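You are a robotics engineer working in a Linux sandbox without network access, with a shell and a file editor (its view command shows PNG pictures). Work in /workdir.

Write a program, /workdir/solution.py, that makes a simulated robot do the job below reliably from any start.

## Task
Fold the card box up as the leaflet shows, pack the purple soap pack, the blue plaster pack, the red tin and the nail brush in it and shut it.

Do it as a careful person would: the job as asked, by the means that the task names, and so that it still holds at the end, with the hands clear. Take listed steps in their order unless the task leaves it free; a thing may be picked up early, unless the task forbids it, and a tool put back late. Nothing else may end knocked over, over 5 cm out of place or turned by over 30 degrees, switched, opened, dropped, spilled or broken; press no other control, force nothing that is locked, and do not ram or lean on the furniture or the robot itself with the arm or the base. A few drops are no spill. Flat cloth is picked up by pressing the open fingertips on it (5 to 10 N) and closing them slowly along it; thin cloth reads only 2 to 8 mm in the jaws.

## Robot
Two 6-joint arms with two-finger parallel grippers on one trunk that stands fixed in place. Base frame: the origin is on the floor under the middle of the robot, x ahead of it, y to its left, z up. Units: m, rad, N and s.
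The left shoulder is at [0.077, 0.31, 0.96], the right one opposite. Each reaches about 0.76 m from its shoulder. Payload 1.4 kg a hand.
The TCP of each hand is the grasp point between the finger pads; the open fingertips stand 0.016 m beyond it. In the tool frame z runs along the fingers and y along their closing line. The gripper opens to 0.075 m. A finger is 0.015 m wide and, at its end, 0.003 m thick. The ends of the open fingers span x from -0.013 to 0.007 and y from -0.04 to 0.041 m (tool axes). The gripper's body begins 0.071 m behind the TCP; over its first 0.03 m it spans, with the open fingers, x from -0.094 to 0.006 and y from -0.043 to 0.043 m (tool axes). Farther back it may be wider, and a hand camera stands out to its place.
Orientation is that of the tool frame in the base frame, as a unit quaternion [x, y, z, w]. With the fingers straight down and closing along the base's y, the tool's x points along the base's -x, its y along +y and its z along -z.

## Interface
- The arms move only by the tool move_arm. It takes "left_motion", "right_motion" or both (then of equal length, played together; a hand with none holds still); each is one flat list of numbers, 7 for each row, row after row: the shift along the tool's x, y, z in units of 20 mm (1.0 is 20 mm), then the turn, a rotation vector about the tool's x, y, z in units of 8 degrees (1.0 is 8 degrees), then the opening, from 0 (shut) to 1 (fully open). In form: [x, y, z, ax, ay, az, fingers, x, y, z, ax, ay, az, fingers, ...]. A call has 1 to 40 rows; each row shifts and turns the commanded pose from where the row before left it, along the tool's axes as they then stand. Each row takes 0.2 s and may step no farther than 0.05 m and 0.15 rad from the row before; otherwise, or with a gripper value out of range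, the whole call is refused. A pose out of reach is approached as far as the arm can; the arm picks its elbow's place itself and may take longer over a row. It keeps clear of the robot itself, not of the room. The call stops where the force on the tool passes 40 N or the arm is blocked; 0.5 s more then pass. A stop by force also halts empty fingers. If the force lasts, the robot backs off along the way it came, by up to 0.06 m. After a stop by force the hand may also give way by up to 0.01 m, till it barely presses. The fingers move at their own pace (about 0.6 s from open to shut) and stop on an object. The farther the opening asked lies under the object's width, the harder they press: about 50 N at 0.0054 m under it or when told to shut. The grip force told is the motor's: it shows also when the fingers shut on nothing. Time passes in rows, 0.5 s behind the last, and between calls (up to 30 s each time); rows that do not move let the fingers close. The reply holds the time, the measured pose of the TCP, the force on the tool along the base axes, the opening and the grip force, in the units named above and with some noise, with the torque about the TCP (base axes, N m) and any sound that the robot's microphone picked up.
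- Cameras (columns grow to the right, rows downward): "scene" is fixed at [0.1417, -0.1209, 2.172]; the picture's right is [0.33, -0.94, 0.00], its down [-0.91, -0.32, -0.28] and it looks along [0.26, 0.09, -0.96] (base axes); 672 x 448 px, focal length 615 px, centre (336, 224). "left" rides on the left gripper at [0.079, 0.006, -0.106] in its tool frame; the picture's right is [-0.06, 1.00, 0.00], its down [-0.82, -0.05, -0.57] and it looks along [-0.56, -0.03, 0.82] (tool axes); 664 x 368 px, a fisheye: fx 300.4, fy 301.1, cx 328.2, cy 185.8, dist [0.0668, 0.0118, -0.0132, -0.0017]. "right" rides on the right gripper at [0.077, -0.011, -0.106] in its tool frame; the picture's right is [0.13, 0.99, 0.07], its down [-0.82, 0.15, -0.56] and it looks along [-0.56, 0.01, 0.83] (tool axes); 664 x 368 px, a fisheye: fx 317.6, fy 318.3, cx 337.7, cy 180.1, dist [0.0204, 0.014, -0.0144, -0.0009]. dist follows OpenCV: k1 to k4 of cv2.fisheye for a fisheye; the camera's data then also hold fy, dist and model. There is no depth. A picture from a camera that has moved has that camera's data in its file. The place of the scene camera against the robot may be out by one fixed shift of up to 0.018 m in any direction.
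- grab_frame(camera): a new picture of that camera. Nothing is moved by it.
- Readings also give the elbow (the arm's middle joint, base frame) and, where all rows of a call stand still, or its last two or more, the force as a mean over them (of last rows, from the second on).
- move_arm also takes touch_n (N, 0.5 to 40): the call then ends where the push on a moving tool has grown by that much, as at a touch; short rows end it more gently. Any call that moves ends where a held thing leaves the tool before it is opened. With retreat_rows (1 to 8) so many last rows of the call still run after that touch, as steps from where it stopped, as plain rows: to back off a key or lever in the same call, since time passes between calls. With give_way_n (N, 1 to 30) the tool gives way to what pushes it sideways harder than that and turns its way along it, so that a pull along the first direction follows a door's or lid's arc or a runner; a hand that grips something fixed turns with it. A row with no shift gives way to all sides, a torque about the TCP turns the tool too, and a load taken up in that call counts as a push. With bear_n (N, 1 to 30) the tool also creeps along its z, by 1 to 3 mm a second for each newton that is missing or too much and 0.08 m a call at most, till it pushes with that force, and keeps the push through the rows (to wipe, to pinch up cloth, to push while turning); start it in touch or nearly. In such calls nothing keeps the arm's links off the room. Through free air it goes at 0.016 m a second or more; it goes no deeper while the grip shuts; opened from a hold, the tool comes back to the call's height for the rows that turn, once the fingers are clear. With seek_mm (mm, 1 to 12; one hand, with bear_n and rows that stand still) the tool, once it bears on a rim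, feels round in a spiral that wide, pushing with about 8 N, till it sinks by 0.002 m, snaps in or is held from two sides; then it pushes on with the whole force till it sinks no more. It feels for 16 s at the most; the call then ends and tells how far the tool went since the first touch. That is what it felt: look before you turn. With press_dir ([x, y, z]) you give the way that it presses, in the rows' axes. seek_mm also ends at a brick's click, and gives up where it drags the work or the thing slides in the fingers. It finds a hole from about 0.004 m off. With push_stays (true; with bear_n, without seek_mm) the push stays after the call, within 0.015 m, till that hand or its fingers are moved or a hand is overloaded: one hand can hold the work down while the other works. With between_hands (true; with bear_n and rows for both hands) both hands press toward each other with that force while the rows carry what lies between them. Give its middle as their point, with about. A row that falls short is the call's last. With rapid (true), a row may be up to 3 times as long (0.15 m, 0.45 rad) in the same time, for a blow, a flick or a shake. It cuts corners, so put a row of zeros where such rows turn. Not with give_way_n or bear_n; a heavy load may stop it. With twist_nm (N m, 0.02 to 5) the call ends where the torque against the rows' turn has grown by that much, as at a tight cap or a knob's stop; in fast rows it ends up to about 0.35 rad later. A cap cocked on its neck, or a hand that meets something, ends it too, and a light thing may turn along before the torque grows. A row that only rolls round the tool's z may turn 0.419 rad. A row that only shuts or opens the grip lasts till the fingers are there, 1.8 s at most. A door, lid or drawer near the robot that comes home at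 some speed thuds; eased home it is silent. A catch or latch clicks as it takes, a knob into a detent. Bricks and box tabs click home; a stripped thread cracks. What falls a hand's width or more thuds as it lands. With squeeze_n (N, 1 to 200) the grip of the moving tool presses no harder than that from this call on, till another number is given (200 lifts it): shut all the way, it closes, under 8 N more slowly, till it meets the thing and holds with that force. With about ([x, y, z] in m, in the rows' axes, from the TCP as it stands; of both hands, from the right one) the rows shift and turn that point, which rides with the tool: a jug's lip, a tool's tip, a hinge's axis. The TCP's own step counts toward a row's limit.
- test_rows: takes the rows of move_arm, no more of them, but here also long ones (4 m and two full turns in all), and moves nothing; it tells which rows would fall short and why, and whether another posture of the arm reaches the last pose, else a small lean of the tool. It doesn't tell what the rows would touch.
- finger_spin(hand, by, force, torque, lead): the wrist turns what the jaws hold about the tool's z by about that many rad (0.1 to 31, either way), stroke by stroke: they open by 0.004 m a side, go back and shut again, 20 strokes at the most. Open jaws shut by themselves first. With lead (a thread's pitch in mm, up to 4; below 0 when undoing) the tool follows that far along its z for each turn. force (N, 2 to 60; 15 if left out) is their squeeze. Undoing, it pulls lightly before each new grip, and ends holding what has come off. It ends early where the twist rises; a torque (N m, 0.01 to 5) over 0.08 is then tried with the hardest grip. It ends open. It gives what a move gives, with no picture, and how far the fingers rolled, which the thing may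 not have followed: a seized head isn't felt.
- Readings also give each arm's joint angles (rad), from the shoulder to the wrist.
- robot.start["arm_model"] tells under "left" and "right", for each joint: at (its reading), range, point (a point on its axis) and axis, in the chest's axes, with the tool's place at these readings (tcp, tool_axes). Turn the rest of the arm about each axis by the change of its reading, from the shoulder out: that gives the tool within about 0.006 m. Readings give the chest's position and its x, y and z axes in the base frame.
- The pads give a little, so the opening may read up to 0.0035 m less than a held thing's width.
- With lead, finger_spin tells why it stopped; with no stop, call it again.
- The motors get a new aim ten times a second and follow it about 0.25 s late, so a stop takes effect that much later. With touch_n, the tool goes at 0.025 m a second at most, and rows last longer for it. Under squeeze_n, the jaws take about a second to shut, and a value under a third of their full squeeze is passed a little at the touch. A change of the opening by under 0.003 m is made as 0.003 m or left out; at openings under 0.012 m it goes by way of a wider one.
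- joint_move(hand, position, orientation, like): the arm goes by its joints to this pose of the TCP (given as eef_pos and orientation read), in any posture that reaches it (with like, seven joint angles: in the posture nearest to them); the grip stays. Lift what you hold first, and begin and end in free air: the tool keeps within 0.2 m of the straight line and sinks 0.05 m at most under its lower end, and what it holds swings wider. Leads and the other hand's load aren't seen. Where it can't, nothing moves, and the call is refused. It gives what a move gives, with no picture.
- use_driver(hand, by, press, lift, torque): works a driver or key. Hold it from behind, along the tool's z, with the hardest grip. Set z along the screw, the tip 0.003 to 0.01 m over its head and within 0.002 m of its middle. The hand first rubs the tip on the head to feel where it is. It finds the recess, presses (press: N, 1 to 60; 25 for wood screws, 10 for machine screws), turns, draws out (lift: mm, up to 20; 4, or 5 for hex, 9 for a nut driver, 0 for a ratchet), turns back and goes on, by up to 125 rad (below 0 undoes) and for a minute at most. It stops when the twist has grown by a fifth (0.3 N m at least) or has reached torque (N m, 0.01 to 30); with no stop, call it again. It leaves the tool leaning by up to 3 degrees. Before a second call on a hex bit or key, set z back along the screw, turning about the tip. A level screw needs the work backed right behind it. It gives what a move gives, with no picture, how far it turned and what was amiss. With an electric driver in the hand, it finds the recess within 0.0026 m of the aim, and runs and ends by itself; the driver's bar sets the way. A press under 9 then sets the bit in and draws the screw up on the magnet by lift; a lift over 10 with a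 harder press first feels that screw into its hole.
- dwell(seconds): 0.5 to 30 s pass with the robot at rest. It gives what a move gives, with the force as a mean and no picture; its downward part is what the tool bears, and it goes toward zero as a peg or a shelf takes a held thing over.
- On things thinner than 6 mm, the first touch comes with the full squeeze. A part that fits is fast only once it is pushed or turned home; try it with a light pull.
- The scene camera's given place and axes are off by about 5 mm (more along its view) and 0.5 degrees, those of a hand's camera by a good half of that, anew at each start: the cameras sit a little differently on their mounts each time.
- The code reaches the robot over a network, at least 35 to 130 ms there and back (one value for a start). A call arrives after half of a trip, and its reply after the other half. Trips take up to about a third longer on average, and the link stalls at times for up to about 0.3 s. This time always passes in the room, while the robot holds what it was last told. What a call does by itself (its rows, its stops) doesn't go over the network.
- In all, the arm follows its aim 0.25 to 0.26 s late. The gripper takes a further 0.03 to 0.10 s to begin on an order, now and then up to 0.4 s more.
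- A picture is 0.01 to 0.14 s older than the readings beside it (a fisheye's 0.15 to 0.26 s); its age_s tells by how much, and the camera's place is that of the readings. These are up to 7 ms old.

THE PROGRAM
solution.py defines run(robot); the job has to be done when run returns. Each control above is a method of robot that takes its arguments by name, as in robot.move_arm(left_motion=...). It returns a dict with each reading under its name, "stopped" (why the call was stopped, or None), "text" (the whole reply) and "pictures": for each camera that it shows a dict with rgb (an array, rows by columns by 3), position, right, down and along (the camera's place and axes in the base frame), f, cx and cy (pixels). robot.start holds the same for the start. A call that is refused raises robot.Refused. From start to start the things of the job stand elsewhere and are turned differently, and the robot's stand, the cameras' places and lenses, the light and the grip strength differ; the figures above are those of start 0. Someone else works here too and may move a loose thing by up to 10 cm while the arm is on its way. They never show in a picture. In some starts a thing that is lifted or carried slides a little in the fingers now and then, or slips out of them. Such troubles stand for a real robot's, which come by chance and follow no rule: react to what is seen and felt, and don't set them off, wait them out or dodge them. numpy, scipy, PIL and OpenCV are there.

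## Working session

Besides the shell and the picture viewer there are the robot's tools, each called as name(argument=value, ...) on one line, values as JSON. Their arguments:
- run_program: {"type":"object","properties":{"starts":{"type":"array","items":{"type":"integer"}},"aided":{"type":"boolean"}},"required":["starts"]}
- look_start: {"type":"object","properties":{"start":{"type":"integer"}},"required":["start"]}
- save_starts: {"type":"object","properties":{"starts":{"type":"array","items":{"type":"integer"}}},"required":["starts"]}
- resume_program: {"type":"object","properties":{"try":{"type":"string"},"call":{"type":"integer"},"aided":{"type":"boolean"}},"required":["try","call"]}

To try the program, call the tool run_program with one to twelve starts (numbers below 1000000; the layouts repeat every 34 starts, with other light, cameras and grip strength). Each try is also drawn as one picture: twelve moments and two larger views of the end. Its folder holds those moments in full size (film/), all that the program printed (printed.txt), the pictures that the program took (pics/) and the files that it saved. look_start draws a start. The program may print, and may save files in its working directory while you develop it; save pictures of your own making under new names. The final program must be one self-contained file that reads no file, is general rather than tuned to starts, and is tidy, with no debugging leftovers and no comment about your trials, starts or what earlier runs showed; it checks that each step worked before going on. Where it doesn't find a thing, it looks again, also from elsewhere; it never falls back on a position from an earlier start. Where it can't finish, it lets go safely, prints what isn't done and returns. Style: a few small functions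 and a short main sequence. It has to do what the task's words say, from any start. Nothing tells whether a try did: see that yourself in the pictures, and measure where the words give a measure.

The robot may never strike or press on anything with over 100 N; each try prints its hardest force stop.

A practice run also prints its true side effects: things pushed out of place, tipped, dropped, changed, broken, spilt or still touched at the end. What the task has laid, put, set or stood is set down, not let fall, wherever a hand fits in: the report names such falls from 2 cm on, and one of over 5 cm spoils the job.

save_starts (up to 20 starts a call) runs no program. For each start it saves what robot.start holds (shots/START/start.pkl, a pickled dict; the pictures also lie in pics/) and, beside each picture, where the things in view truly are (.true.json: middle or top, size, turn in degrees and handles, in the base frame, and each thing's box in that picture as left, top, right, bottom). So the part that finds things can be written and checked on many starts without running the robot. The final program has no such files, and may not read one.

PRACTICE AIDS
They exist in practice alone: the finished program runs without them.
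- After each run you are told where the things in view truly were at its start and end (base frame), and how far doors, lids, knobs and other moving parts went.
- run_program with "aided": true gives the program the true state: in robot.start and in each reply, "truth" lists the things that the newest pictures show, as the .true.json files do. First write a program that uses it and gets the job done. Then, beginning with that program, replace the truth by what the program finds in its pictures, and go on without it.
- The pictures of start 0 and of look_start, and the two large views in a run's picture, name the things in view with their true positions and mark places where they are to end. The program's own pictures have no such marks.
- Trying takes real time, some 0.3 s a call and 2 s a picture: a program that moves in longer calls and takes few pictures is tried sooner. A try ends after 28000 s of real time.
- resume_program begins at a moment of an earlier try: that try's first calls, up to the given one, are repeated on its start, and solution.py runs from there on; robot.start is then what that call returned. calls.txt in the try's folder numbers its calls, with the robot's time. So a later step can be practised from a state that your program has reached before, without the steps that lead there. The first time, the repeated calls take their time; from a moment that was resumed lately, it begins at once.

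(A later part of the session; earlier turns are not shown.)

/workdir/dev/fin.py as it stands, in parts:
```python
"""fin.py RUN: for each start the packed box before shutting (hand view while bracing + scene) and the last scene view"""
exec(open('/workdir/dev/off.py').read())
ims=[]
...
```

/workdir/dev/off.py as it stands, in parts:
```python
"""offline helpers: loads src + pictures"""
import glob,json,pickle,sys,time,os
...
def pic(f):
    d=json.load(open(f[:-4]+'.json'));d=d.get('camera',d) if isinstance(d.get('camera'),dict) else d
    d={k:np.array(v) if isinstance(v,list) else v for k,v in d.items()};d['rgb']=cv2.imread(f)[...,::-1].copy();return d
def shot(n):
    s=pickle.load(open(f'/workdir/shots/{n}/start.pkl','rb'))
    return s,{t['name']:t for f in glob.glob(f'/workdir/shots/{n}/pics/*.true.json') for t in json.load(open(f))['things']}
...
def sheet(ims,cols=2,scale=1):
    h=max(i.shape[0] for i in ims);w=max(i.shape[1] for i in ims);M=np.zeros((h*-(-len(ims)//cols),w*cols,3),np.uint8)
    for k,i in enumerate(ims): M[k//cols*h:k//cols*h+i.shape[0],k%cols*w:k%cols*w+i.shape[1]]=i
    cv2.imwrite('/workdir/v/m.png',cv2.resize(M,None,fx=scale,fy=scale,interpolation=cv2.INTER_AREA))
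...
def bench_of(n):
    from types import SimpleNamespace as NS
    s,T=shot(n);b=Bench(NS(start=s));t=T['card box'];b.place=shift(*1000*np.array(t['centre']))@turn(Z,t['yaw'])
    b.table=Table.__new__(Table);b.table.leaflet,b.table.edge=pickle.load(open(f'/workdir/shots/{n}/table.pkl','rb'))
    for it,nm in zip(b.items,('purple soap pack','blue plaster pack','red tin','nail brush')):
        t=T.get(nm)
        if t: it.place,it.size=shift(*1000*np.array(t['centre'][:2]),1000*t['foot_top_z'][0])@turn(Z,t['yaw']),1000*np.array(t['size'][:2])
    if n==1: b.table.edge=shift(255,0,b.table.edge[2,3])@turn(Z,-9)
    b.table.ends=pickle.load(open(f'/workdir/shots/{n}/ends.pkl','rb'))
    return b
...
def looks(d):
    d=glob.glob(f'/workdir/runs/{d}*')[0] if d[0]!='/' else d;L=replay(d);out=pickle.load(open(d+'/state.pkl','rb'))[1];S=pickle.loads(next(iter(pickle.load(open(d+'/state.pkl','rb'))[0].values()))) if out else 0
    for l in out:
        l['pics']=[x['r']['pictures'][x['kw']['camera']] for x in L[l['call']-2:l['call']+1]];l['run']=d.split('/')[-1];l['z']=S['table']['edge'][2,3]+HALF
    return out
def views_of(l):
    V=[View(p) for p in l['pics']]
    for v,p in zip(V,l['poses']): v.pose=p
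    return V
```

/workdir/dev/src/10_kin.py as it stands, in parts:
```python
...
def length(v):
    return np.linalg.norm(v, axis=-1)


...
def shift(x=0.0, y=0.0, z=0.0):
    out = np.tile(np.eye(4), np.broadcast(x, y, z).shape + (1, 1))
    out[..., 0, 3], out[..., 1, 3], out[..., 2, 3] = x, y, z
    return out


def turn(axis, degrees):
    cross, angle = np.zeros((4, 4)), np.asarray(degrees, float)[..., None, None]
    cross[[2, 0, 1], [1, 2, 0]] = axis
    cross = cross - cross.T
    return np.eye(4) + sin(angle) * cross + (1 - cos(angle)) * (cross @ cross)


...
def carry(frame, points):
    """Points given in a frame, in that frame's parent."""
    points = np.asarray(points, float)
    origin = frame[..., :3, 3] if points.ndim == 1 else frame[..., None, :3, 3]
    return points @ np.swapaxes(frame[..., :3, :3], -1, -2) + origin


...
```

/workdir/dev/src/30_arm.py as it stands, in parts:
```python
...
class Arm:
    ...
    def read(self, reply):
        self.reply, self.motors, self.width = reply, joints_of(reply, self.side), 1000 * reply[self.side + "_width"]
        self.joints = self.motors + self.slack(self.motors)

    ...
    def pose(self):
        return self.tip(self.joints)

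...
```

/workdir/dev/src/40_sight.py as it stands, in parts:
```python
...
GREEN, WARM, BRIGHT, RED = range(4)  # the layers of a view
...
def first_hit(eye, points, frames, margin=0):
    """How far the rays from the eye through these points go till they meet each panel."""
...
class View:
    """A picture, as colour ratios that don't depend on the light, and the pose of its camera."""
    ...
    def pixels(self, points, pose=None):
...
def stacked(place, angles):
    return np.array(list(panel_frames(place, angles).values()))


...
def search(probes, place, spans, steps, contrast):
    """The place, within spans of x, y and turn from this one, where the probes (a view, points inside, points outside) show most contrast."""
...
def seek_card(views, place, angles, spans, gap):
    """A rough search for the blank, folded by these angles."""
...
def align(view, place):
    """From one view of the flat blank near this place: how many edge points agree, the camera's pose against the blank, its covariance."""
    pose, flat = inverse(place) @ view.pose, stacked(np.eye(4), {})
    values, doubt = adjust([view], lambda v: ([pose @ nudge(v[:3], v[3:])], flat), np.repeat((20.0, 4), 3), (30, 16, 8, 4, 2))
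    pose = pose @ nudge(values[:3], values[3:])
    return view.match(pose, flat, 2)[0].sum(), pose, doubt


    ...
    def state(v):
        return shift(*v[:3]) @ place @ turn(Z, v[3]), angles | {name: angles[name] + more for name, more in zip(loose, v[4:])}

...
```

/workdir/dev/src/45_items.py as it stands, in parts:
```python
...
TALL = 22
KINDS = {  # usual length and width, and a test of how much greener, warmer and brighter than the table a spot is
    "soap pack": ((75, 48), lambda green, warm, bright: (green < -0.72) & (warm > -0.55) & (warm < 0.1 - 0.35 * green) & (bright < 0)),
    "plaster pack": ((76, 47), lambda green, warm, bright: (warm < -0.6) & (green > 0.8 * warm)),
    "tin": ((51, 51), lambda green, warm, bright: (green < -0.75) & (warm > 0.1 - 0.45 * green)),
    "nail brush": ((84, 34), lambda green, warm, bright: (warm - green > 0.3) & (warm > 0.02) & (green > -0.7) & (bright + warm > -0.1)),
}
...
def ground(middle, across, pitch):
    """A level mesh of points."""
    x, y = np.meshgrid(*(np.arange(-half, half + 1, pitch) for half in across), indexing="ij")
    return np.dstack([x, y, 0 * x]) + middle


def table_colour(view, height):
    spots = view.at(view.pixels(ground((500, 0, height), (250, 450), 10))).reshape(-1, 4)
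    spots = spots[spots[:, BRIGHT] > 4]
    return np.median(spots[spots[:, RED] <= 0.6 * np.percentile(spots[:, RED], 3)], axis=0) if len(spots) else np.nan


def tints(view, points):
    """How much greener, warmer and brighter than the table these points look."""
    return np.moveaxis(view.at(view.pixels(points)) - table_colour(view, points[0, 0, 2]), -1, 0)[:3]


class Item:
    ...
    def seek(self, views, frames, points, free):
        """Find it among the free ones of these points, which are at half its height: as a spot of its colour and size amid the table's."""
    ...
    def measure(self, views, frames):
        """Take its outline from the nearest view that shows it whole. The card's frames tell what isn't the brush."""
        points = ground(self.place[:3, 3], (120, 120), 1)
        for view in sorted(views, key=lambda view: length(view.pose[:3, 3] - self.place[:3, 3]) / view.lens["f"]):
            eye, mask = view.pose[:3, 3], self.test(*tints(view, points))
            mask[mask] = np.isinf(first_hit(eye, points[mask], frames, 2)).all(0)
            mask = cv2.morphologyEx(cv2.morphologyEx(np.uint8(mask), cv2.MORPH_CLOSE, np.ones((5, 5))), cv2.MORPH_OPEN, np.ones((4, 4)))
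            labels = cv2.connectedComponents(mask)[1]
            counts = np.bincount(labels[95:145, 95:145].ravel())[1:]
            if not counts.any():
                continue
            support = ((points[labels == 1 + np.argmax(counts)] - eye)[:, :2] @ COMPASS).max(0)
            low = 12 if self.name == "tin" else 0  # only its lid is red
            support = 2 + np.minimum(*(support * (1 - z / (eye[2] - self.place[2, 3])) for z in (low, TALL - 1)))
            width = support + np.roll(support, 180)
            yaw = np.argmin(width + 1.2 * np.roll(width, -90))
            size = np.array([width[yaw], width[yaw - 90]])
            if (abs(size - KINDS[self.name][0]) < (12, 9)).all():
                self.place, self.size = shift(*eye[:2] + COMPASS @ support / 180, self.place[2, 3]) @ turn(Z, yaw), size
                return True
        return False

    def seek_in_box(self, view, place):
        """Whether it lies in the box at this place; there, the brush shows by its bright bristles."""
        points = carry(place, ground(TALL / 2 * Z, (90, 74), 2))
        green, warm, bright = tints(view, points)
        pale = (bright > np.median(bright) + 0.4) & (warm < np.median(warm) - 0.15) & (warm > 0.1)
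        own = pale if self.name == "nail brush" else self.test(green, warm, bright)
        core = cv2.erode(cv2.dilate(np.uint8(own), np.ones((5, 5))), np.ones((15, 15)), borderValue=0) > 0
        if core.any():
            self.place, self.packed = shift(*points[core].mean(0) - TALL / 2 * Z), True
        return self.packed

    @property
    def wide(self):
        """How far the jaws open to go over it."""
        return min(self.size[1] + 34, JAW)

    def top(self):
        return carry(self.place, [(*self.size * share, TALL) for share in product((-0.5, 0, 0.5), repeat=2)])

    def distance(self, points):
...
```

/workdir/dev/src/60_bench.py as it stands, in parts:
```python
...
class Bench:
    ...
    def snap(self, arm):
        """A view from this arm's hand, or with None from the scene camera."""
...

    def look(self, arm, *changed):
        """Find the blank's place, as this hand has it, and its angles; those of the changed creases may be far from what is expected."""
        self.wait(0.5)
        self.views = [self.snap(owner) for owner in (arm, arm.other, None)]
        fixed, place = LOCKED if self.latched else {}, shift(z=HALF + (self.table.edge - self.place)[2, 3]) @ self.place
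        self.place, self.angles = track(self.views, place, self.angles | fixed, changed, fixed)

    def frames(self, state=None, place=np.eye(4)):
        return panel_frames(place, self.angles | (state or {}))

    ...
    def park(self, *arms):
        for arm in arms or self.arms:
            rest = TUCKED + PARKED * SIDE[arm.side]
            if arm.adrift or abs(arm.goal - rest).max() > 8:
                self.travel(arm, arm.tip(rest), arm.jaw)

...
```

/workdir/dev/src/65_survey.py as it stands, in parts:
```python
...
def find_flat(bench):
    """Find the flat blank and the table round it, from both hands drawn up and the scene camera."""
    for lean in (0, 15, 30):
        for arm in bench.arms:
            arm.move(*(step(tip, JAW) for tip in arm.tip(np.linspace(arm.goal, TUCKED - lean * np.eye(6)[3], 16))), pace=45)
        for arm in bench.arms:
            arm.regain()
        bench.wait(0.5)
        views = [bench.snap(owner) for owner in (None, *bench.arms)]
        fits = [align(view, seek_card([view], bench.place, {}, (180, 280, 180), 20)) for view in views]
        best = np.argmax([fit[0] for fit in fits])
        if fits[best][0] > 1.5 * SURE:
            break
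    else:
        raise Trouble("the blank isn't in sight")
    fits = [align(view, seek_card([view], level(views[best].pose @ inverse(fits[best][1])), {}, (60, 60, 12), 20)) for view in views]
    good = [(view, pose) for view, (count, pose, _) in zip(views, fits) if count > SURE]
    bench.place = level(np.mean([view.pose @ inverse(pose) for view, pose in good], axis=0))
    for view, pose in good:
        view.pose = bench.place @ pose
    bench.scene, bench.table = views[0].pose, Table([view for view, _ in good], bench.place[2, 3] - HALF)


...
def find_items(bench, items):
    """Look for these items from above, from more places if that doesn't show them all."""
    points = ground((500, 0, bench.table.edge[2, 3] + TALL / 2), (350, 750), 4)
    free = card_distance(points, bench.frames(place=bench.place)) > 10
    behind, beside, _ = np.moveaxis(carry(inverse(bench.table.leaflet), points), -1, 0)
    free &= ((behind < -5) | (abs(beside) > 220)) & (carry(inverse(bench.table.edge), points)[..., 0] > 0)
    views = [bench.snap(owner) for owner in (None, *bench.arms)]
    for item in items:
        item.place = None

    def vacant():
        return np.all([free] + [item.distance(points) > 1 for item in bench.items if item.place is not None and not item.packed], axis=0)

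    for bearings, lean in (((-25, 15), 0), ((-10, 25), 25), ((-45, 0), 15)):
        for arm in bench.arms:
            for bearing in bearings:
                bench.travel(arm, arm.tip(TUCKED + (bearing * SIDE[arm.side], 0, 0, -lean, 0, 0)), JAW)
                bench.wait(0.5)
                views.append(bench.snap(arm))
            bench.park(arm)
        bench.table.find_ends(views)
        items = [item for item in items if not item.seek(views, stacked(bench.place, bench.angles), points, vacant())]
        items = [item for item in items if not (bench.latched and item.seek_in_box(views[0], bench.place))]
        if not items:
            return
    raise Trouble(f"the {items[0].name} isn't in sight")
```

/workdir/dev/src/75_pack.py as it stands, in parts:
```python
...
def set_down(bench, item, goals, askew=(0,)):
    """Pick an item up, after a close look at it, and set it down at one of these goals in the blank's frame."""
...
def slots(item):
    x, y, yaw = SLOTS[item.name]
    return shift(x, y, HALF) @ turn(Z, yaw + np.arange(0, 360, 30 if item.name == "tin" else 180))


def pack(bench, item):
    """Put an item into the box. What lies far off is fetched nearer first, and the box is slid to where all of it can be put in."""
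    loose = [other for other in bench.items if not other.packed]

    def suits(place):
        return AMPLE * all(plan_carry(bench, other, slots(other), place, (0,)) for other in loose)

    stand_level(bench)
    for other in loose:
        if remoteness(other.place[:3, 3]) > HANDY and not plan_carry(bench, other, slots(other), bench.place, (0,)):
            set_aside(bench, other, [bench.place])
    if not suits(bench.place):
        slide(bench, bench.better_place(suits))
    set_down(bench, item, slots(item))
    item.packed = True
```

View /workdir/v/m.png

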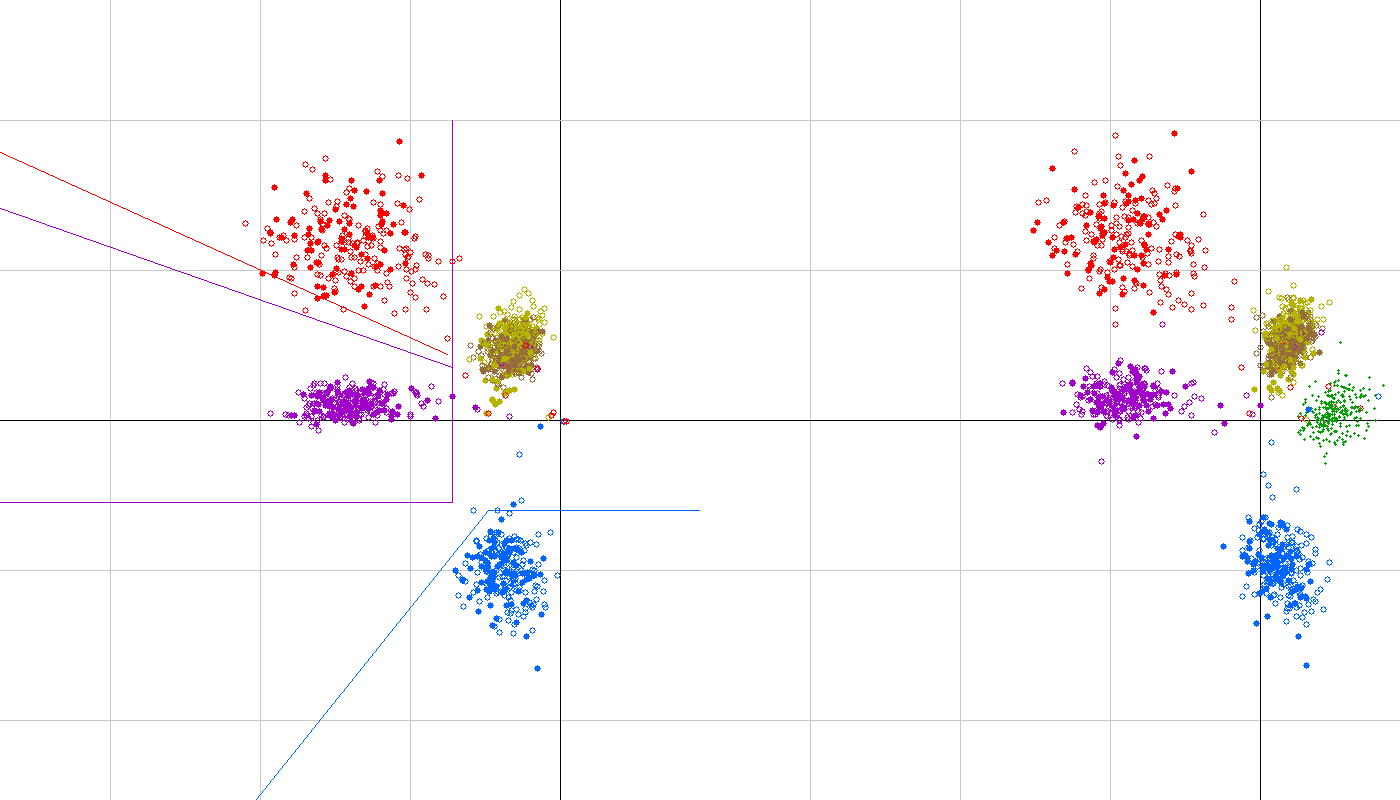

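```bash
cd /workdir/dev; cat > /tmp/col2.py <<'E'
exec(open('/workdir/dev/off.py').read())
from scipy.ndimage import binary_fill_holes
import collections
NM={'purple soap pack':'soap pack','blue plaster pack':'plaster pack','red tin':'tin','nail brush':'nail brush'}
I0=Item
exec(open('/workdir/dev/src/45_items.py').read().replace("cv2.morphologyEx(cv2.morphologyEx(np.uint8(mask), cv2.MORPH_CLOSE, np.ones((5, 5))), cv2.MORPH_OPEN","cv2.morphologyEx(np.uint8(binary_fill_holes(cv2.morphologyEx(np.uint8(mask), cv2.MORPH_CLOSE, np.ones((5, 5))))), cv2.MORPH_OPEN"))
I1=Item
V={'soap pack':[lambda g,w,b:(g<-.72)&(w>-.55)&(w<.5)&(b<0),lambda g,w,b:(g<-.72)&(abs(w)<.5)&(b<0.2)],
'plaster pack':[lambda g,w,b:(w<-.5)&(g>.9*w),lambda g,w,b:(w<-.45)&(g>.95*w)&(b>-1.2),lambda g,w,b:(w<-.35+.4*g)&(b>-1.3)],
'tin':[lambda g,w,b:(g<-.75)&(w>.5),lambda g,w,b:(g<-.68)&(w>.45),lambda g,w,b:(g-.3*w<-.9)&(w>.45)],
'nail brush':[lambda g,w,b:(w-g>.3)&(w>-.05)&(g>-.75)&(b+w>-.1),lambda g,w,b:(w-g>.27)&(w+.2*b>.02)&(g>-.8)&(b+w>-.1)]}
R=collections.defaultdict(list)
for d in sorted(glob.glob('/workdir/shots/*'))[int(sys.argv[1])::2]:
    n=int(d.split('/')[-1]);s,T=shot(n);c=T['card box'];pl=shift(*1000*np.array(c['centre']))@turn(Z,c['yaw']);fr=stacked(pl,{})
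    for cam,p in s['pictures'].items():
        v=View(p);tc=table_colour(v,pl[2,3])
        if np.isnan(tc).any(): continue
        k,po,_=align(v,seek_card([v],pl,{},(60,60,12),20))
        if k>40: v.pose=pl@po
        for t in json.load(open(f'{d}/pics/000_{cam}.true.json'))['things']:
            if t['name'] not in NM or 'box' not in t: continue
            nm=NM[t['name']];l,tp,r,b=t['box']
            for j,(C,test) in enumerate([(I0,KINDS[nm][1]),(I1,KINDS[nm][1])]+[(I1,x) for x in V[nm]]):
                it=C(nm);it.test=test;P=shift(*1000*np.array(t['centre'][:2]),1000*t['foot_top_z'][0]);it.place=P;ok=it.measure([v],fr)
                m=np.uint8(test(*np.moveaxis(v.layers-tc,-1,0)[:3]));m[max(tp-4,0):b+5,max(l-4,0):r+5]=0
                R[nm,j].append((ok,length((it.place-P)[:2,3]),*(it.size-1000*np.array(t['size'][:2])),cv2.erode(m,np.ones((4,4))).sum()))
pickle.dump(R,open(f'/tmp/col{sys.argv[1]}.pkl','wb'))
E
./py /tmp/col2.py 0 & ./py /tmp/col2.py 1; wait; ./py - <<'E'
import pickle,numpy as np
np.set_printoptions(precision=1,suppress=True)
A,B=[pickle.load(open(f'/tmp/col{k}.pkl','rb')) for k in (0,1)]
for k in sorted(A):
    r=np.array(A[k]+B[k],float);o=r[r[:,0]>0];print(k,len(r),'ok',len(o),'err',np.percentile(o[:,1],(50,90)),'size',o[:,2:4].mean(0),o[:,2:4].std(0),'false px',np.percentile(r[:,4],(50,80,95)))
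E
```

```text
('nail brush', 0) 255 ok 186 err [3.9 5.9] size [2.  2.3] [3.5 3.4] false px [62144.  78046.2 92259. ]
('nail brush', 1) 255 ok 186 err [3.9 5.9] size [2.  2.3] [3.5 3.4] false px [62144.  78046.2 92259. ]
('nail brush', 2) 255 ok 184 err [3.8 5.4] size [2.1 2.3] [3.3 3.3] false px [ 67123.   84673.2 101712.4]
('nail brush', 3) 255 ok 182 err [3.6 5.4] size [2.6 2.7] [3.3 3.1] false px [ 68891.   86906.4 103471.9]
('plaster pack', 0) 262 ok 195 err [3.1 5.3] size [0.4 0.9] [3.2 2.8] false px [ 0.   0.  24.5]
('plaster pack', 1) 262 ok 195 err [3.1 5.3] size [0.4 0.9] [3.2 2.8] false px [ 0.   0.  24.5]
('plaster pack', 2) 262 ok 207 err [3.1 5.2] size [1.8 2.1] [2.9 2.8] false px [ 0.   0.  29.9]
('plaster pack', 3) 262 ok 198 err [2.9 5. ] size [2.6 2.7] [2.8 3.1] false px [ 0.   0.  33.8]
('plaster pack', 4) 262 ok 203 err [3.2 5.6] size [2.6 3. ] [3.3 3. ] false px [ 0.   0.  44.5]
('soap pack', 0) 261 ok 187 err [2.8 5.5] size [1.2 1.3] [2.7 2.4] false px [  0.  10. 487.]
('soap pack', 1) 261 ok 187 err [2.8 5.5] size [1.2 1.3] [2.7 2.4] false px [  0.  10. 487.]
('soap pack', 2) 261 ok 187 err [2.8 5.5] size [1.2 1.3] [2.7 2.4] false px [  0.  13. 489.]
('soap pack', 3) 261 ok 187 err [2.8 5.5] size [1.2 1.3] [2.7 2.4] false px [  0.  14. 489.]
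('tin', 0) 250 ok 188 err [3.6 5.9] size [-0.7 -2. ] [2.3 2.7] false px [0. 0. 0.]
('tin', 1) 250 ok 190 err [3.6 5.9] size [-0.7 -1.9] [2.3 2.7] false px [0. 0. 0.]
('tin', 2) 250 ok 192 err [3.6 5.9] size [-0.7 -2. ] [2.3 2.7] false px [0. 0. 0.]
('tin', 3) 250 ok 202 err [3.6 5.9] size [-0.3 -1.5] [2.3 2.8] false px [0. 0. 0.]
('tin', 4) 250 ok 198 err [3.6 5.9] size [-0.2 -1.6] [2.2 2.7] false px [0. 0. 0.]
```

```bash
cd /workdir/dev; cat > /tmp/col3.py <<'E'
exec(open('/workdir/dev/off.py').read())
V={'plaster pack':lambda g,w,b:(w<-.5)&(g>.9*w),'tin':lambda g,w,b:(g<-.68)&(w>.45),'soap pack':lambda g,w,b:(g<-.72)&(abs(w)<.5)&(b<0.2)}
R={k:[] for k in V}
for d in sorted(glob.glob('/workdir/runs/09[0-9]_*')+glob.glob('/workdir/runs/100_*')):
    best={k:(0,) for k in V}
    for f in sorted(glob.glob(d+'/pics/*.png'))[30::4]:
        v=View(pic(f));tc=table_colour(v,740)
        if np.isnan(tc).any(): continue
        t=np.moveaxis(v.layers-tc,-1,0)[:3]
        for k in V:
            new=np.uint8(V[k](*t));old=np.uint8(KINDS[k][1](*t));n=(cv2.erode(new,np.ones((3,3)))>cv2.dilate(old,np.ones((3,3)))).sum()
            if n>best[k][0]: best[k]=(n,f,new,old,tc)
    for k in V: R[k].append(best[k])
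ims=[]
for k in V:
    for n,f,new,old,tc in sorted(R[k],key=lambda r:-r[0])[:4]:
        im=cv2.imread(f);im[new>0]=(0,255,255);im[old>0]=(255,255,255);ims.append(im);print(k,n,f[14:],tc)
sheet(ims,4,0.6)
E
./py /tmp/col3.py
```

```text
plaster pack 296 092_start115/pics/405_left.png [  0.7   0.1   4.5 -22.4]
plaster pack 52 099_start132/pics/158_right.png [  0.4   0.    4.6 -17.7]
plaster pack 50 092_start128/pics/165_left.png [  0.5  -0.1   4.6 -24.5]
plaster pack 31 100_start231/pics/109_right.png [  0.5   0.1   4.9 -22.3]
tin 829 100_start226/pics/857_right.png [  0.7   0.2   5.1 -35.1]
tin 208 100_start208/pics/684_scene.png [  0.5   0.2   4.7 -17.8]
tin 61 095_start116/pics/599_right.png [  0.8   0.2   4.7 -28.2]
tin 51 092_start113/pics/827_left.png [  0.5  -0.1   5.1 -40.6]
soap pack 454 098_start127/pics/876_right.png [  0.6   0.1   4.9 -29.2]
soap pack 105 098_start123/pics/904_right.png [  0.7   0.1   4.9 -34. ]
soap pack 63 095_start131/pics/871_scene.png [  0.5   0.2   5.  -23. ]
soap pack 55 095_start116/pics/133_right.png [  0.8   0.2   4.8 -28.7]
```

View /workdir/v/m.png

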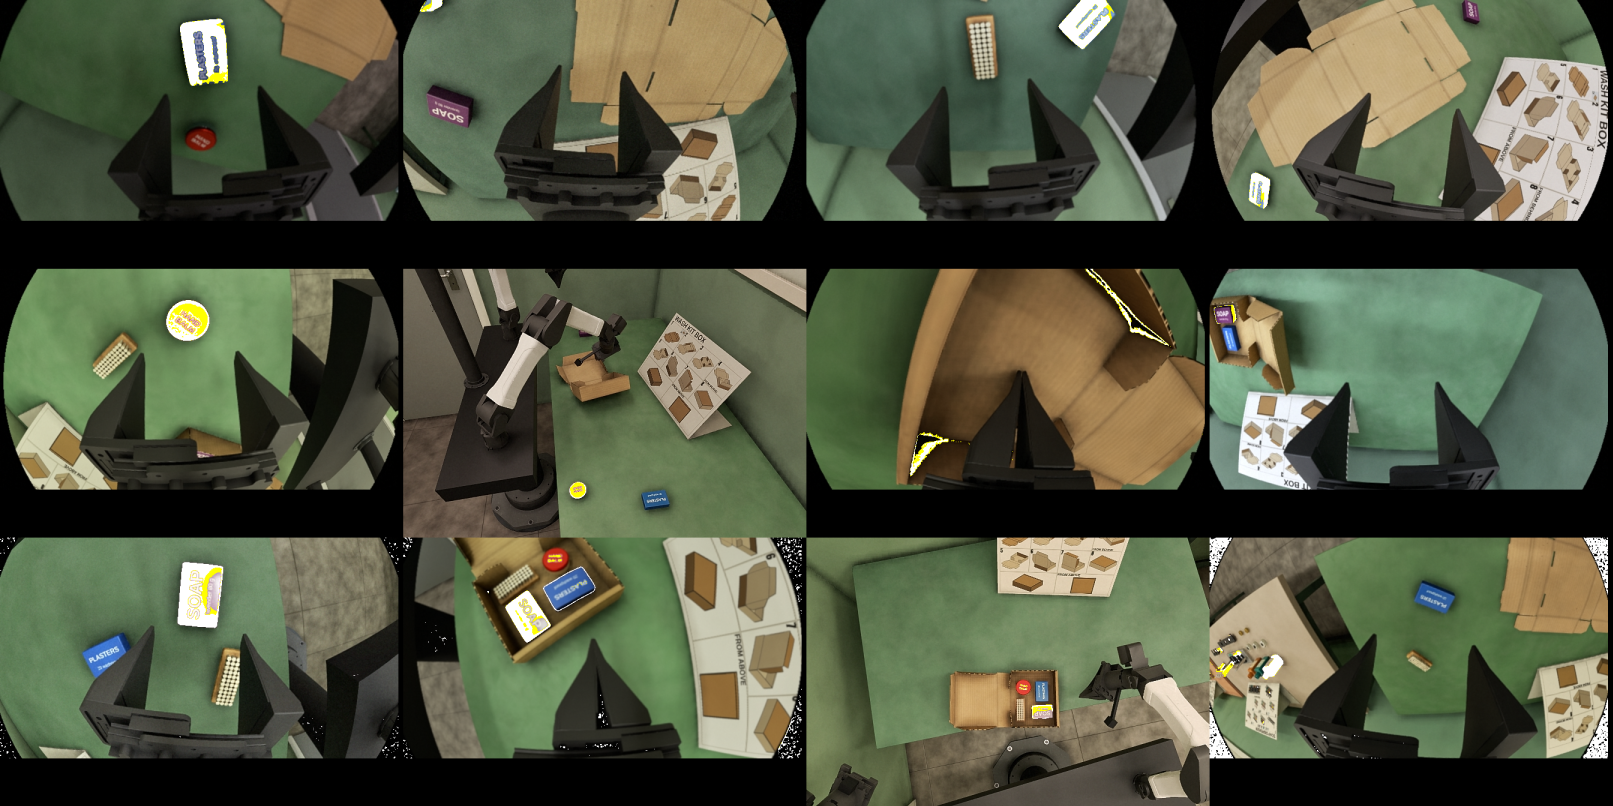

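```bash
cd /workdir/dev; cat > /tmp/ed.py <<'E'
import sys;sys.path.insert(0,'/workdir/dev'); from rep import rep
rep('45','(green < -0.72) & (warm > -0.55) & (warm < 0.1 - 0.35 * green) & (bright < 0))','(green < -0.72) & (abs(warm) < 0.5) & (bright < 0.2))',
'(warm < -0.6) & (green > 0.8 * warm)','(warm < -0.5) & (green > 0.9 * warm)','(green < -0.75) & (warm > 0.1 - 0.45 * green)','(green < -0.68) & (warm > 0.45)',
'"plaster pack": ((76, 47)','"plaster pack": ((76, 48)',
'''            mask = cv2.morphologyEx(cv2.morphologyEx(np.uint8(mask), cv2.MORPH_CLOSE, np.ones((5, 5))), cv2.MORPH_OPEN, np.ones((4, 4)))
            labels = cv2.connectedComponents(mask)[1]
''','''            mask = binary_fill_holes(cv2.morphologyEx(np.uint8(mask), cv2.MORPH_CLOSE, np.ones((5, 5))))
            labels = cv2.connectedComponents(cv2.morphologyEx(np.uint8(mask), cv2.MORPH_OPEN, np.ones((4, 4))))[1]
''')
rep('10','import gaussian_filter','import binary_fill_holes, gaussian_filter')
E
./py /tmp/ed.py; cat aid.py
```

```text
# ======== dev layer
import pickle,sys,base64,traceback,time
class Tap:
    def __init__(s,robot): s._r=robot;s.start=robot.start;s.Refused=robot.Refused;s.log=[dict(name='start',kw={},r=s._strip(robot.start))];s.truth={};s.age={};s._t(robot.start)
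    def _strip(s,r): return {k:({c:{a:b for a,b in p.items() if a!='rgb'} for c,p in v.items()} if k=='pictures' else v) for k,v in r.items()}
    def _t(s,r):
        s.fresh=r.get('truth',[]);s.time=r.get('time_s') or s.__dict__.get('time',0)
        for t in s.fresh: n=t['name'].replace('card box ','');s.truth[n]=t;s.age[n]=len(s.log)
    def __getattr__(s,n):
        def f(**kw):
            r=getattr(s._r,n)(**kw);s.log.append(dict(name=n,kw=kw,r=s._strip(r)));s._t(r)
            if n!='grab_frame':
              for l in r['text'].split('\n'):
                if l and not l.startswith(('left_','right_','chest','time_s','stops so far','left joints allow','right joints allow')): print(f'   >> #{NO()}',l[:160])
            return r
        return f
np.set_printoptions(suppress=True,precision=1,linewidth=220)
TN={'front':'front wall','rim':'wall top','inner':'inner wall','back':'back wall','lid':'lid','flap':'lid flap'}
for s,n in((1,'right'),(-1,'left')): TN.update({('side',s):n+' side',('wing',s):n+' lid wing',('ear',s,1):n+' back ear',('ear',s,-1):n+' front ear'})
IN={'soap pack':'purple soap pack','plaster pack':'blue plaster pack','tin':'red tin','nail brush':'nail brush'}
def SH(n): return n[:2] if isinstance(n,str) else n.name[:4] if isinstance(n,Item) else n[0][0]+''.join('+-'[v<0] for v in n[1:]) if isinstance(n,tuple) else str(n)
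def NO(): return len(TAP.log)-1+CALL0
def I(v): return ','.join(str(int(round(x))) for x in v)
def YAW(p): return atan(p[1,0],p[0,0])
def PL(p): return f'{I(p[:2,3])}/{YAW(p):.0f}'
def true_angles(): return {k:TAP.truth[v]['now'] for k,v in TN.items() if v in TAP.truth}
def box_true():
    t=TAP.truth['card box'];now={k:v for k,v in TAP.truth.items() if TAP.age[k]>=len(TAP.log)-3}
    P={'left side':(-96.6,0),'right side':(96.6,0),'front wall':(0,-81.6),'back wall':(0,81.6)}
    a=np.array([(0,0)]+[P[k] for k in P if k in now]);c=1000*np.array([t['centre']]+[now[k]['pivot'] for k in P if k in now]);w=np.r_[.01,np.ones(len(a)-1)][:,None]
    x=least_squares(lambda x:np.r_[(w*(carry(shift(x[0],x[1])@turn(Z,x[2]),np.c_[a,0*a[:,0]])-c)[:,:2]).ravel(),x[2]-t['yaw']],[*c[0,:2],t['yaw']]).x
    return shift(x[0],x[1],BENCH.place[2,3])@turn(Z,x[2])
LAST={};QUIET=('travel','lift','find_flat','<listcomp>');CALL0=0;OFFSET=None;SNAPS={};LOOKS=[];STAGE=1;RESUME=None;STOP=99;CHEAT=0
def state(full=False):
    if 'card box' not in TAP.truth: return f'#{NO()}'
    t=TAP.truth['card box'];now=dict(box=f"{I(1000*np.array(t['centre'][:2]))}/{t['yaw']:.0f}"+(f"t{t['tilt']}" if t['tilt'] else ''),**{SH(k):int(round(v)) for k,v in true_angles().items()})
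    for k,v in IN.items():
        if v in TAP.truth and not full: t=TAP.truth[v];now[k[:4]]=f"{I(1000*np.array(t['centre']))}/{t['yaw']:.0f}"+(f"t{t['tilt']}" if t.get('tilt') else '')
    out=' '.join(f'{k}={v}' for k,v in now.items() if (v if full else LAST.get(k,0)!=v));LAST.update(now);return f'#{NO()} '+out
def WRAP(owner,name):
    def deco(f):
        g=getattr(owner,name) if owner else globals()[name]
        def h(*a,**k): return f(g,*a,**k)
        h.__name__=name
        setattr(owner,name,h) if owner else globals().__setitem__(name,h)
    return deco
def WHO():
    f=sys._getframe(1)
    while f.f_code.co_name in ('move','h','_','together','send','play','WHO'): f=f.f_back
    return f.f_code.co_name
@WRAP(None,'play')
def _(g,p,**k):
    who=WHO()
    try: g(p,**k)
    finally:
        B=inverse(BENCH.place);st=state()
        if who not in QUIET or '=' in st:
            o=f"  {who} {st}"
            for a in p:
                T=B@a.pose;o+=f" |{a.side[0]} {I(T[:3,3])} e{I((T-B@a.target)[:3,3])} F{I(B[:3,:3]@a.push())} w{a.width:.1f}"
            print(o)
@WRAP(Bench,'choose')
def _(g,b,*a,**k):
    t=time.time();r=g(b,*a,**k);print(' chose',WHO(),r.arm.side[0],*map(SH,r.option),f'sc{r.score:.0f}','' if r.pin is None else 'pin '+I(r.pin[:3,3]),f'{time.time()-t:.0f}s');return r
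@WRAP(None,'slide')
def _(g,b,p): print(' SLIDE',PL(b.place),'>',PL(p));g(b,p)
@WRAP(None,'set_aside')
def _(g,b,it,p): print(' ASIDE',SH(it),PL(it.place));g(b,it,p)
@WRAP(Bench,'look')
def _(g,b,arm,*ch):
    global OFFSET
    p0,a0=b.place,dict(b.angles);t=time.process_time();g(b,arm,*ch);T=true_angles();o='';tp=None
    if 'card box' in TAP.truth:
        if OFFSET is None: OFFSET=b.place@inverse(box_true())
        tp=OFFSET@box_true();d=inverse(tp)@b.place;T['tilt']=TAP.truth['card box']['tilt'];tilt=T.pop('tilt')
        bad=[f'{SH(k)}={b.angles[k]:.0f}({v:.0f})' for k,v in T.items() if abs(b.angles[k]-v)>4.5]+['TILT']*((tilt>8)!=b.angles['tilt'])
        o=('BAD ' if length(d[:2,3])>8+.9*tilt or any(abs(b.angles[k]-v)>(18 if k in('rim','inner') else 12) for k,v in T.items()) else '')+f'err {I(d[:2,3])}/{YAW(d):.1f} '+' '.join(bad)
    print(f' look {state()} moved {PL(inverse(p0)@b.place)} z{b.place[2,3]:.1f}',*(f'{SH(k)}~{b.angles[k]:.0f}' for k in ch if b.angles[k]),o,f'{time.process_time()-t:.0f}s')
    LOOKS.append(dict(call=len(TAP.log)-1,no=NO(),poses=[v.pose for v in b.views],p0=p0,a0=a0,changed=ch,p1=b.place,a1=dict(b.angles),T=T|{'tilt':tilt} if tp is not None else T,tp=tp))
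    if CHEAT: b.angles|={k:v for k,v in T.items() if abs(b.angles[k]-v)>8}
def snapshot(b):
    return dict(stage=STAGE,call=NO(),offset=OFFSET,place=b.place,angles=dict(b.angles),scene=b.scene,table=dict(vars(b.table)),truth=dict(TAP.truth),
        extra={k:v for k,v in vars(b).items() if k not in ('robot','arms','place','angles','scene','table','items','views')},
        items=[{k:v for k,v in vars(i).items() if k!='test'} for i in b.items],arms=[{k:v for k,v in vars(a).items() if k not in('robot','other','reply')} for a in b.arms])
@WRAP(None,'survey')
def _(g,b):
    global BENCH,CALL0,OFFSET;BENCH=b
    if not RESUME: g(b);print('SURVEY',state(),PL(b.place),'edge',PL(b.table.edge),'leaflet',PL(b.table.leaflet));return
    S=RESUME;CALL0,OFFSET=S['call'],S['offset'];b.place,b.angles,b.scene=S['place'],S['angles'],S['scene'];b.table=Table.__new__(Table);vars(b.table).update(S['table']);vars(b).update(S['extra'])
    TAP.truth=S['truth']|TAP.truth;TAP.age=dict.fromkeys(S['truth'],-99)|TAP.age
    for o,d in zip(b.items+b.arms,S['items']+S['arms']): vars(o).update(d)
    for a in b.arms: a.read(TAP.start)
    v=View(TAP.grab_frame(camera='scene')['pictures']['scene'])
    if length((v.pose-b.scene)[:3,3])>45:
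        F=stacked(b.place,b.angles);x=adjust([v],lambda x:([v.pose@nudge(x[:3],x[3:])],F),np.repeat((20.,2),3),(30,16,8,4,2))[0];b.scene=v.pose@nudge(x[:3],x[3:])
    print('RESUMED',state(True),agreement([b.snap(None)],b.place,b.angles))
class Done(BaseException): pass
@WRAP(None,'until')
def _(g,b,done,task,stroke,*args):
    global STAGE;STAGE+=1
    if RESUME and STAGE<RESUME['stage']: return
    def d():
        r=done()
        if not r:
            SNAPS[NO()]=pickle.dumps(snapshot(b));print(f'STAGE {STAGE}',stroke.__name__,*map(SH,args),f't{TAP.time:.0f}',state(True))
            if STAGE>STOP: raise Done
        return r
    g(b,d,task,stroke,*args)
_run=run
def run(robot):
    global TAP
    TAP=Tap(robot)
    try: _run(TAP)
    except Done: pass
    except Exception: print('CRASH',[(f.name,f.lineno) for f in traceback.extract_tb(sys.exc_info()[2]) if f.name not in 'h_'][-5:],repr(sys.exc_info()[1])[:200])
    finally:
        print(f'END t{TAP.time:.0f}',state(True))
        pickle.dump(TAP.log,open('log.pkl','wb'));pickle.dump((SNAPS,LOOKS),open('state.pkl','wb'));print(' '*3000)
@WRAP(None,'trimmed')
def _(g,v,p,a):
    r=g(v,p,a)
    if r is not p: print(' TRIM',I((inverse(p)@r)[:3,3]))
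    return r
```

```bash
cd /workdir/dev; cat > /tmp/ib0.py <<'E'
exec(open('/workdir/dev/off.py').read())
D=[]
for d in sorted(glob.glob('/workdir/runs/09[0-9]_*')):
    try: SN=pickle.load(open(d+'/state.pkl','rb'))[0]
    except Exception: continue
    st={k:pickle.loads(v)['stage'] for k,v in SN.items()}
    if not st or max(st.values())<25: continue
    for l in looks(d):
        s=max([v for k,v in st.items() if k<l['no']],default=0)
        if s<19 or l['a1']['back']>75 or l['a1']['tilt']: continue
        for j,v in enumerate(views_of(l)):
            P=carry(l['p1'],ground(TALL/2*Z,(90,74),2));t=tints(v,P)
            vis=(first_hit(v.pose[:3,3],P.reshape(-1,3),stacked(l['p1'],l['a1']),3).min(0)>length(P-v.pose[:3,3]).ravel()).reshape(P.shape[:2])
            D.append((d[-12:],l['no'],j,s,t,vis,cv2.remap(v.lens['rgb'][...,::-1],v.pixels(P).astype(np.float32),None,1)))
pickle.dump(D,open('/tmp/ib.pkl','wb'));print(len(D))
E
./py /tmp/ib0.py; cat > /tmp/ib.py <<'E'
exec(open('/workdir/dev/off.py').read())
import warnings;warnings.simplefilter('ignore')
D=pickle.load(open('/tmp/ib.pkl','rb'))
def f(nm,t,vis,mode):
    green,warm,bright=np.where(vis,t,np.nan) if mode else t
    pale=(bright>np.nanmedian(bright)+0.4)&(warm<np.nanmedian(warm)-0.15)&(warm>0.1)
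    if mode==2: pale=(bright>np.nanmedian(bright)+0.4)&(warm<np.nanmedian(warm)-0.2)&(warm>0)&(green>-.6)
    own=pale if nm=='nail brush' else KINDS[nm][1](green,warm,bright)
    k=15 if mode<2 else 13
    return (cv2.erode(cv2.dilate(np.uint8(own),np.ones((5,5))),np.ones((k,k)),borderValue=0)>0).any()
for mode in (0,1,2):
  ims=[]
  for i,nm in enumerate(KINDS):
    R=np.array([(d[2],d[3]-21-i,f(nm,d[4],d[5],mode)) for d in D]);o=''
    for j in range(3):
        r=R[R[:,0]==j];o+=' | hit %d/%d false %d/%d'%(r[r[:,1]>0,2].sum(),(r[:,1]>0).sum(),r[r[:,1]<0,2].sum(),(r[:,1]<0).sum())
    print(mode,nm,o);ims+=[d[6] for d,r in zip(D,R) if r[1]<0 and r[2]][:20]
ims+=[np.zeros((5,5,3),np.uint8)]*(-len(ims)%16)+[d[6] for d,r in zip(D,R) if r[1]>0 and not r[2] and r[0]==2][:32]
sheet(ims,16,1.3)
E
./py /tmp/ib.py
```

```text
912
0 soap pack  | hit 37/146 false 0/89 | hit 129/146 false 0/89 | hit 138/146 false 0/89
0 plaster pack  | hit 30/116 false 0/158 | hit 78/116 false 0/158 | hit 110/116 false 0/158
0 tin  | hit 28/85 false 0/188 | hit 49/85 false 0/188 | hit 79/85 false 0/188
0 nail brush  | hit 17/56 false 36/219 | hit 30/56 false 40/219 | hit 54/56 false 6/219
1 soap pack  | hit 31/146 false 0/89 | hit 126/146 false 0/89 | hit 138/146 false 0/89
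1 plaster pack  | hit 29/116 false 0/158 | hit 77/116 false 0/158 | hit 110/116 false 0/158
1 tin  | hit 28/85 false 0/188 | hit 45/85 false 0/188 | hit 79/85 false 0/188
1 nail brush  | hit 15/56 false 0/219 | hit 20/56 false 0/219 | hit 53/56 false 5/219
2 soap pack  | hit 34/146 false 0/89 | hit 132/146 false 0/89 | hit 140/146 false 0/89
2 plaster pack  | hit 29/116 false 0/158 | hit 87/116 false 0/158 | hit 111/116 false 0/158
2 tin  | hit 28/85 false 0/188 | hit 50/85 false 0/188 | hit 82/85 false 0/188
2 nail brush  | hit 13/56 false 0/219 | hit 19/56 false 0/219 | hit 53/56 false 9/219
```

View /workdir/v/m.png

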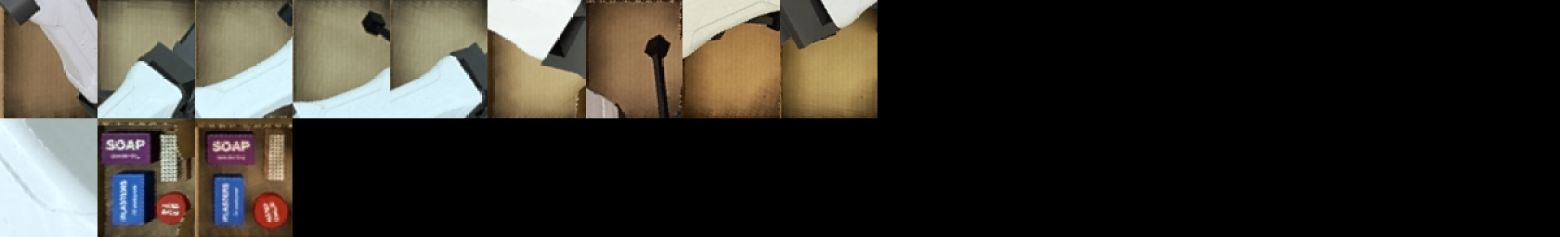

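```bash
cd /workdir/dev; cat > /tmp/ed.py <<'E'
import sys;sys.path.insert(0,'/workdir/dev'); from rep import rep
s=open('/workdir/dev/src/45_items.py').read()
old=s[s.index('    def seek_in_box'):s.index('    @property')]
rep('45',old,'''    def seek_in_box(self, views, frames):
        """Whether it is seen in the box that has these frames; there, the brush shows by its bright bristles."""
        points = carry(frames[0], ground(TALL / 2 * Z, (90, 74), 2))
        for view in views:
            eye, colours = view.pose[:3, 3], tints(view, points)
            free = first_hit(eye, points.reshape(-1, 3), frames, 3).min(0).reshape(points.shape[:2])
            seen = (free > length(points - eye)) & np.isfinite(colours[0])
            if not seen.any():
                continue
            _, warmer, brighter = (colour - np.median(colour[seen]) for colour in colours)
            own = (brighter > 0.4) & (warmer < -0.15) & (colours[WARM] > 0.1) if self.name == "nail brush" else self.test(*colours)
            core = cv2.erode(cv2.dilate(np.uint8(own & seen), np.ones((5, 5))), np.ones((14, 14)), borderValue=0) > 0
            if core.any():
                self.place, self.packed = shift(*points[core].mean(0) - TALL / 2 * Z), True
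        return self.packed

''')
rep('60','''    def look(self, arm''','''    def snap_all(self):
        return [self.snap(owner) for owner in (None, *self.arms)]

    def look(self, arm''')
f='/workdir/dev/src/65_survey.py';s=open(f).read().replace('[bench.snap(owner) for owner in (None, *bench.arms)]','bench.snap_all()');open(f,'w').write(s)
rep('65','''    views = bench.snap_all()
    for item in items:''','''    views, frames = bench.snap_all(), stacked(bench.place, bench.angles)
    for item in items:''','item.seek(views, stacked(bench.place, bench.angles), points','item.seek(views, frames, points','item.seek_in_box(views[0], bench.place)','item.seek_in_box(views, frames)')
rep('75','''    set_down(bench, item, slots(item))
    item.packed = True
''','''    set_down(bench, item, slots(item))
    check_packed(bench, item)


def check_packed(bench, item):
    """See that an item lies in the box. If it shows neither there nor on the table, it lies hidden where the hand let go of it."""
    views, released = [bench.snap(arm) for arm in bench.arms], item.place
    bench.park()
    if not item.seek_in_box(views + bench.snap_all(), stacked(bench.place, bench.angles)):
        try:
            find_items(bench, [item])
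        except Trouble as trouble:
            print(f"{trouble}, but was felt to go into the box")
            item.place, item.packed = released, True
''')
E
./py /tmp/ed.py; sed -n 1,60p src/20_card.py; cat > /tmp/sl.py <<'E'
import glob,re
for f in sorted(glob.glob('/workdir/runs/*/printed.txt')):
    L=open(f).read().split('\n')
    for k,l in enumerate(L):
        m=re.search(r'the (\w+).* is not in the hand',l.split(':')[-1])
        if m:
            n=m[1][:4];P=[(j,x) for j,q in enumerate(L) for x in re.findall(n+r'=(\S+)',q)]
            b=[x for j,x in P if j<k-4][-1:];a=[x for j,x in P if k-4<=j<k+8][-2:]
            if b: print(f[14:26],n,*b,'>',*a,'thud'*any('thud' in q for q in L[k-6:k]))
E
./py /tmp/sl.py | tail -40
```

```text
# ---------------------------------------------------------------- the blank
# Its frame: origin in the middle of the bottom, in the card's mid-plane, y toward the lid.

HALF = 1.5  # half the card's thickness
SIDES, WINGS = [("side", 1), ("side", -1)], [("wing", 1), ("wing", -1)]
EARS = [("ear", s, end) for end in (1, -1) for s in (1, -1)]


def mirrored(half):
    return half + [(-x, y) for x, y in half[::-1]]


def cut_pattern():
    """Each panel's parent, a point on its crease, its direction from there and its outline."""
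    tabbed = [(37, -187.5), (38, -190.3), (69, -190.3), (70, -187.5), (91, -187.5), (93.5, -139.4)]
    cut = {
        "bottom": (None, (0, 0), X, mirrored([(96.6, -81.6), (96.6, 81.6)])),
        "front": ("bottom", (0, -81.6), -Y, mirrored([(97.8, -132.7), (97.8, -81.6)])),
        "rim": ("front", (0, -132.7), -Y, mirrored([(93.5, -139.4), (93.5, -132.7)])),
        "inner": ("rim", (0, -139.4), -Y, mirrored(tabbed)),
        "back": ("bottom", (0, 81.6), Y, mirrored([(97.8, 81.6), (97.8, 132.5)])),
        "lid": ("back", (0, 132.5), Y, mirrored([(93, 132.5), (93, 285.6)])),
        "flap": ("lid", (0, 285.6), Y, mirrored([(87.3, 285.6), (75.7, 328.4)])),
    }
    side = np.array([(96.6, -78.3), (147.2, -78.3), (147.2, 78.3), (96.6, 78.3)])
    ear = np.array([(99.5, 78.3), (145.3, 78.3), (145.3, 118.3), (134.8, 137.3), (99.5, 137.3)])
    wing = np.array([(92, 140), (103, 143), (113, 151), (125, 167), (134.9, 186.5), (134.9, 262.8), (92, 279)])
    for s in (1, -1):
        cut["side", s] = ("bottom", (96.6 * s, 0), s * X, side * (s, 1))
        cut["wing", s] = ("lid", (92 * s, 225), s * X, wing * (s, 1))
        for end in (1, -1):
            cut["ear", s, end] = (("side", s), (96.6 * s, 78.3 * end), end * Y, ear * (s, end))
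    return cut


CUT = cut_pattern()
PARENT = {name: part[0] for name, part in CUT.items()}
FLAT = dict.fromkeys([*PARENT, "tilt"], 0.0)
LOCKED = dict.fromkeys(["front", *SIDES, *EARS[2:]], 90) | {"rim": 82, "inner": 97}  # with the tabs in their slots
# A crease's frame has x into its panel and z off the card's inner face.
CREASE = {name: shift(*at) @ turn(Z, atan(out[1], out[0])) for name, (_, at, out, _) in CUT.items()}
HINGE = {name: inverse(CREASE[parent]) @ CREASE[name] for name, parent in PARENT.items() if parent}
OUTLINE = {name: carry(inverse(CREASE[name]), np.pad(part[3], ((0, 0), (0, 1)))) for name, part in CUT.items()}
DEPTH = {name: outline[:, 0].max() for name, outline in OUTLINE.items()} | {"inner": 48.1}
GRID = {name: np.array([(x, y, 0) for x, y in product(*(np.linspace(a, b, int(b - a) // 20 + 2) for a, b in zip(o.min(0), o.max(0)[:2])))])
        for name, o in OUTLINE.items()}


def rolled(name, angle):
    """The pose of the bottom when it is rolled up about this crease."""
    return CREASE[name] @ turn(Y, angle) @ inverse(CREASE[name])


def panel_frames(place, angles):
    """Each panel's frame, for a blank at this place folded by these angles. With a "tilt" of 1 it lies on its lid; it may be held "tipped"."""
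    frames = {"bottom": place @ angles.get("tipped", rolled("back", angles.get("tilt", 0) * angles.get("back", 0)))}
    for name, bend in zip(HINGE, turn(-Y, [angles.get(name, 0) for name in HINGE])):
        frames[name] = frames[PARENT[name]] @ HINGE[name] @ bend
085_start105 nail 408,197,757/-131 > 451,453,759/1 451,452,757/0 
085_start107 plas 342,362,759/-127 > 422,354,759/-128 
085_start108 soap 463,-412,756/9 > 487,-468,756/19 486,-464,756/18 
088_start114 soap 351,288,760/83 > 403,362,760/84 
090_start110 tin 676,282,757/160 > 710,345,757/163 
091_start114 nail 483,-462,760/0 > 495,-558,760/1 
091_start117 tin 345,-339,758/-50 > 360,-394,758/-50 363,-396,758/-53 
092_start113 tin 369,-448,740/55 > 424,-491,740/49 
098_start121 tin 314,-331,758/-60 > 313,-332,758/-60 310,-344,758/-61 
098_start122 soap 475,506,744/3 > 548,479,744/2 
098_start125 soap 553,-395,752/-164 > 552,-394,752/-164 547,-390,752/-164 
099_start133 plas 689,400,743/154 > 690,401,743/154 616,425,743/167 
```

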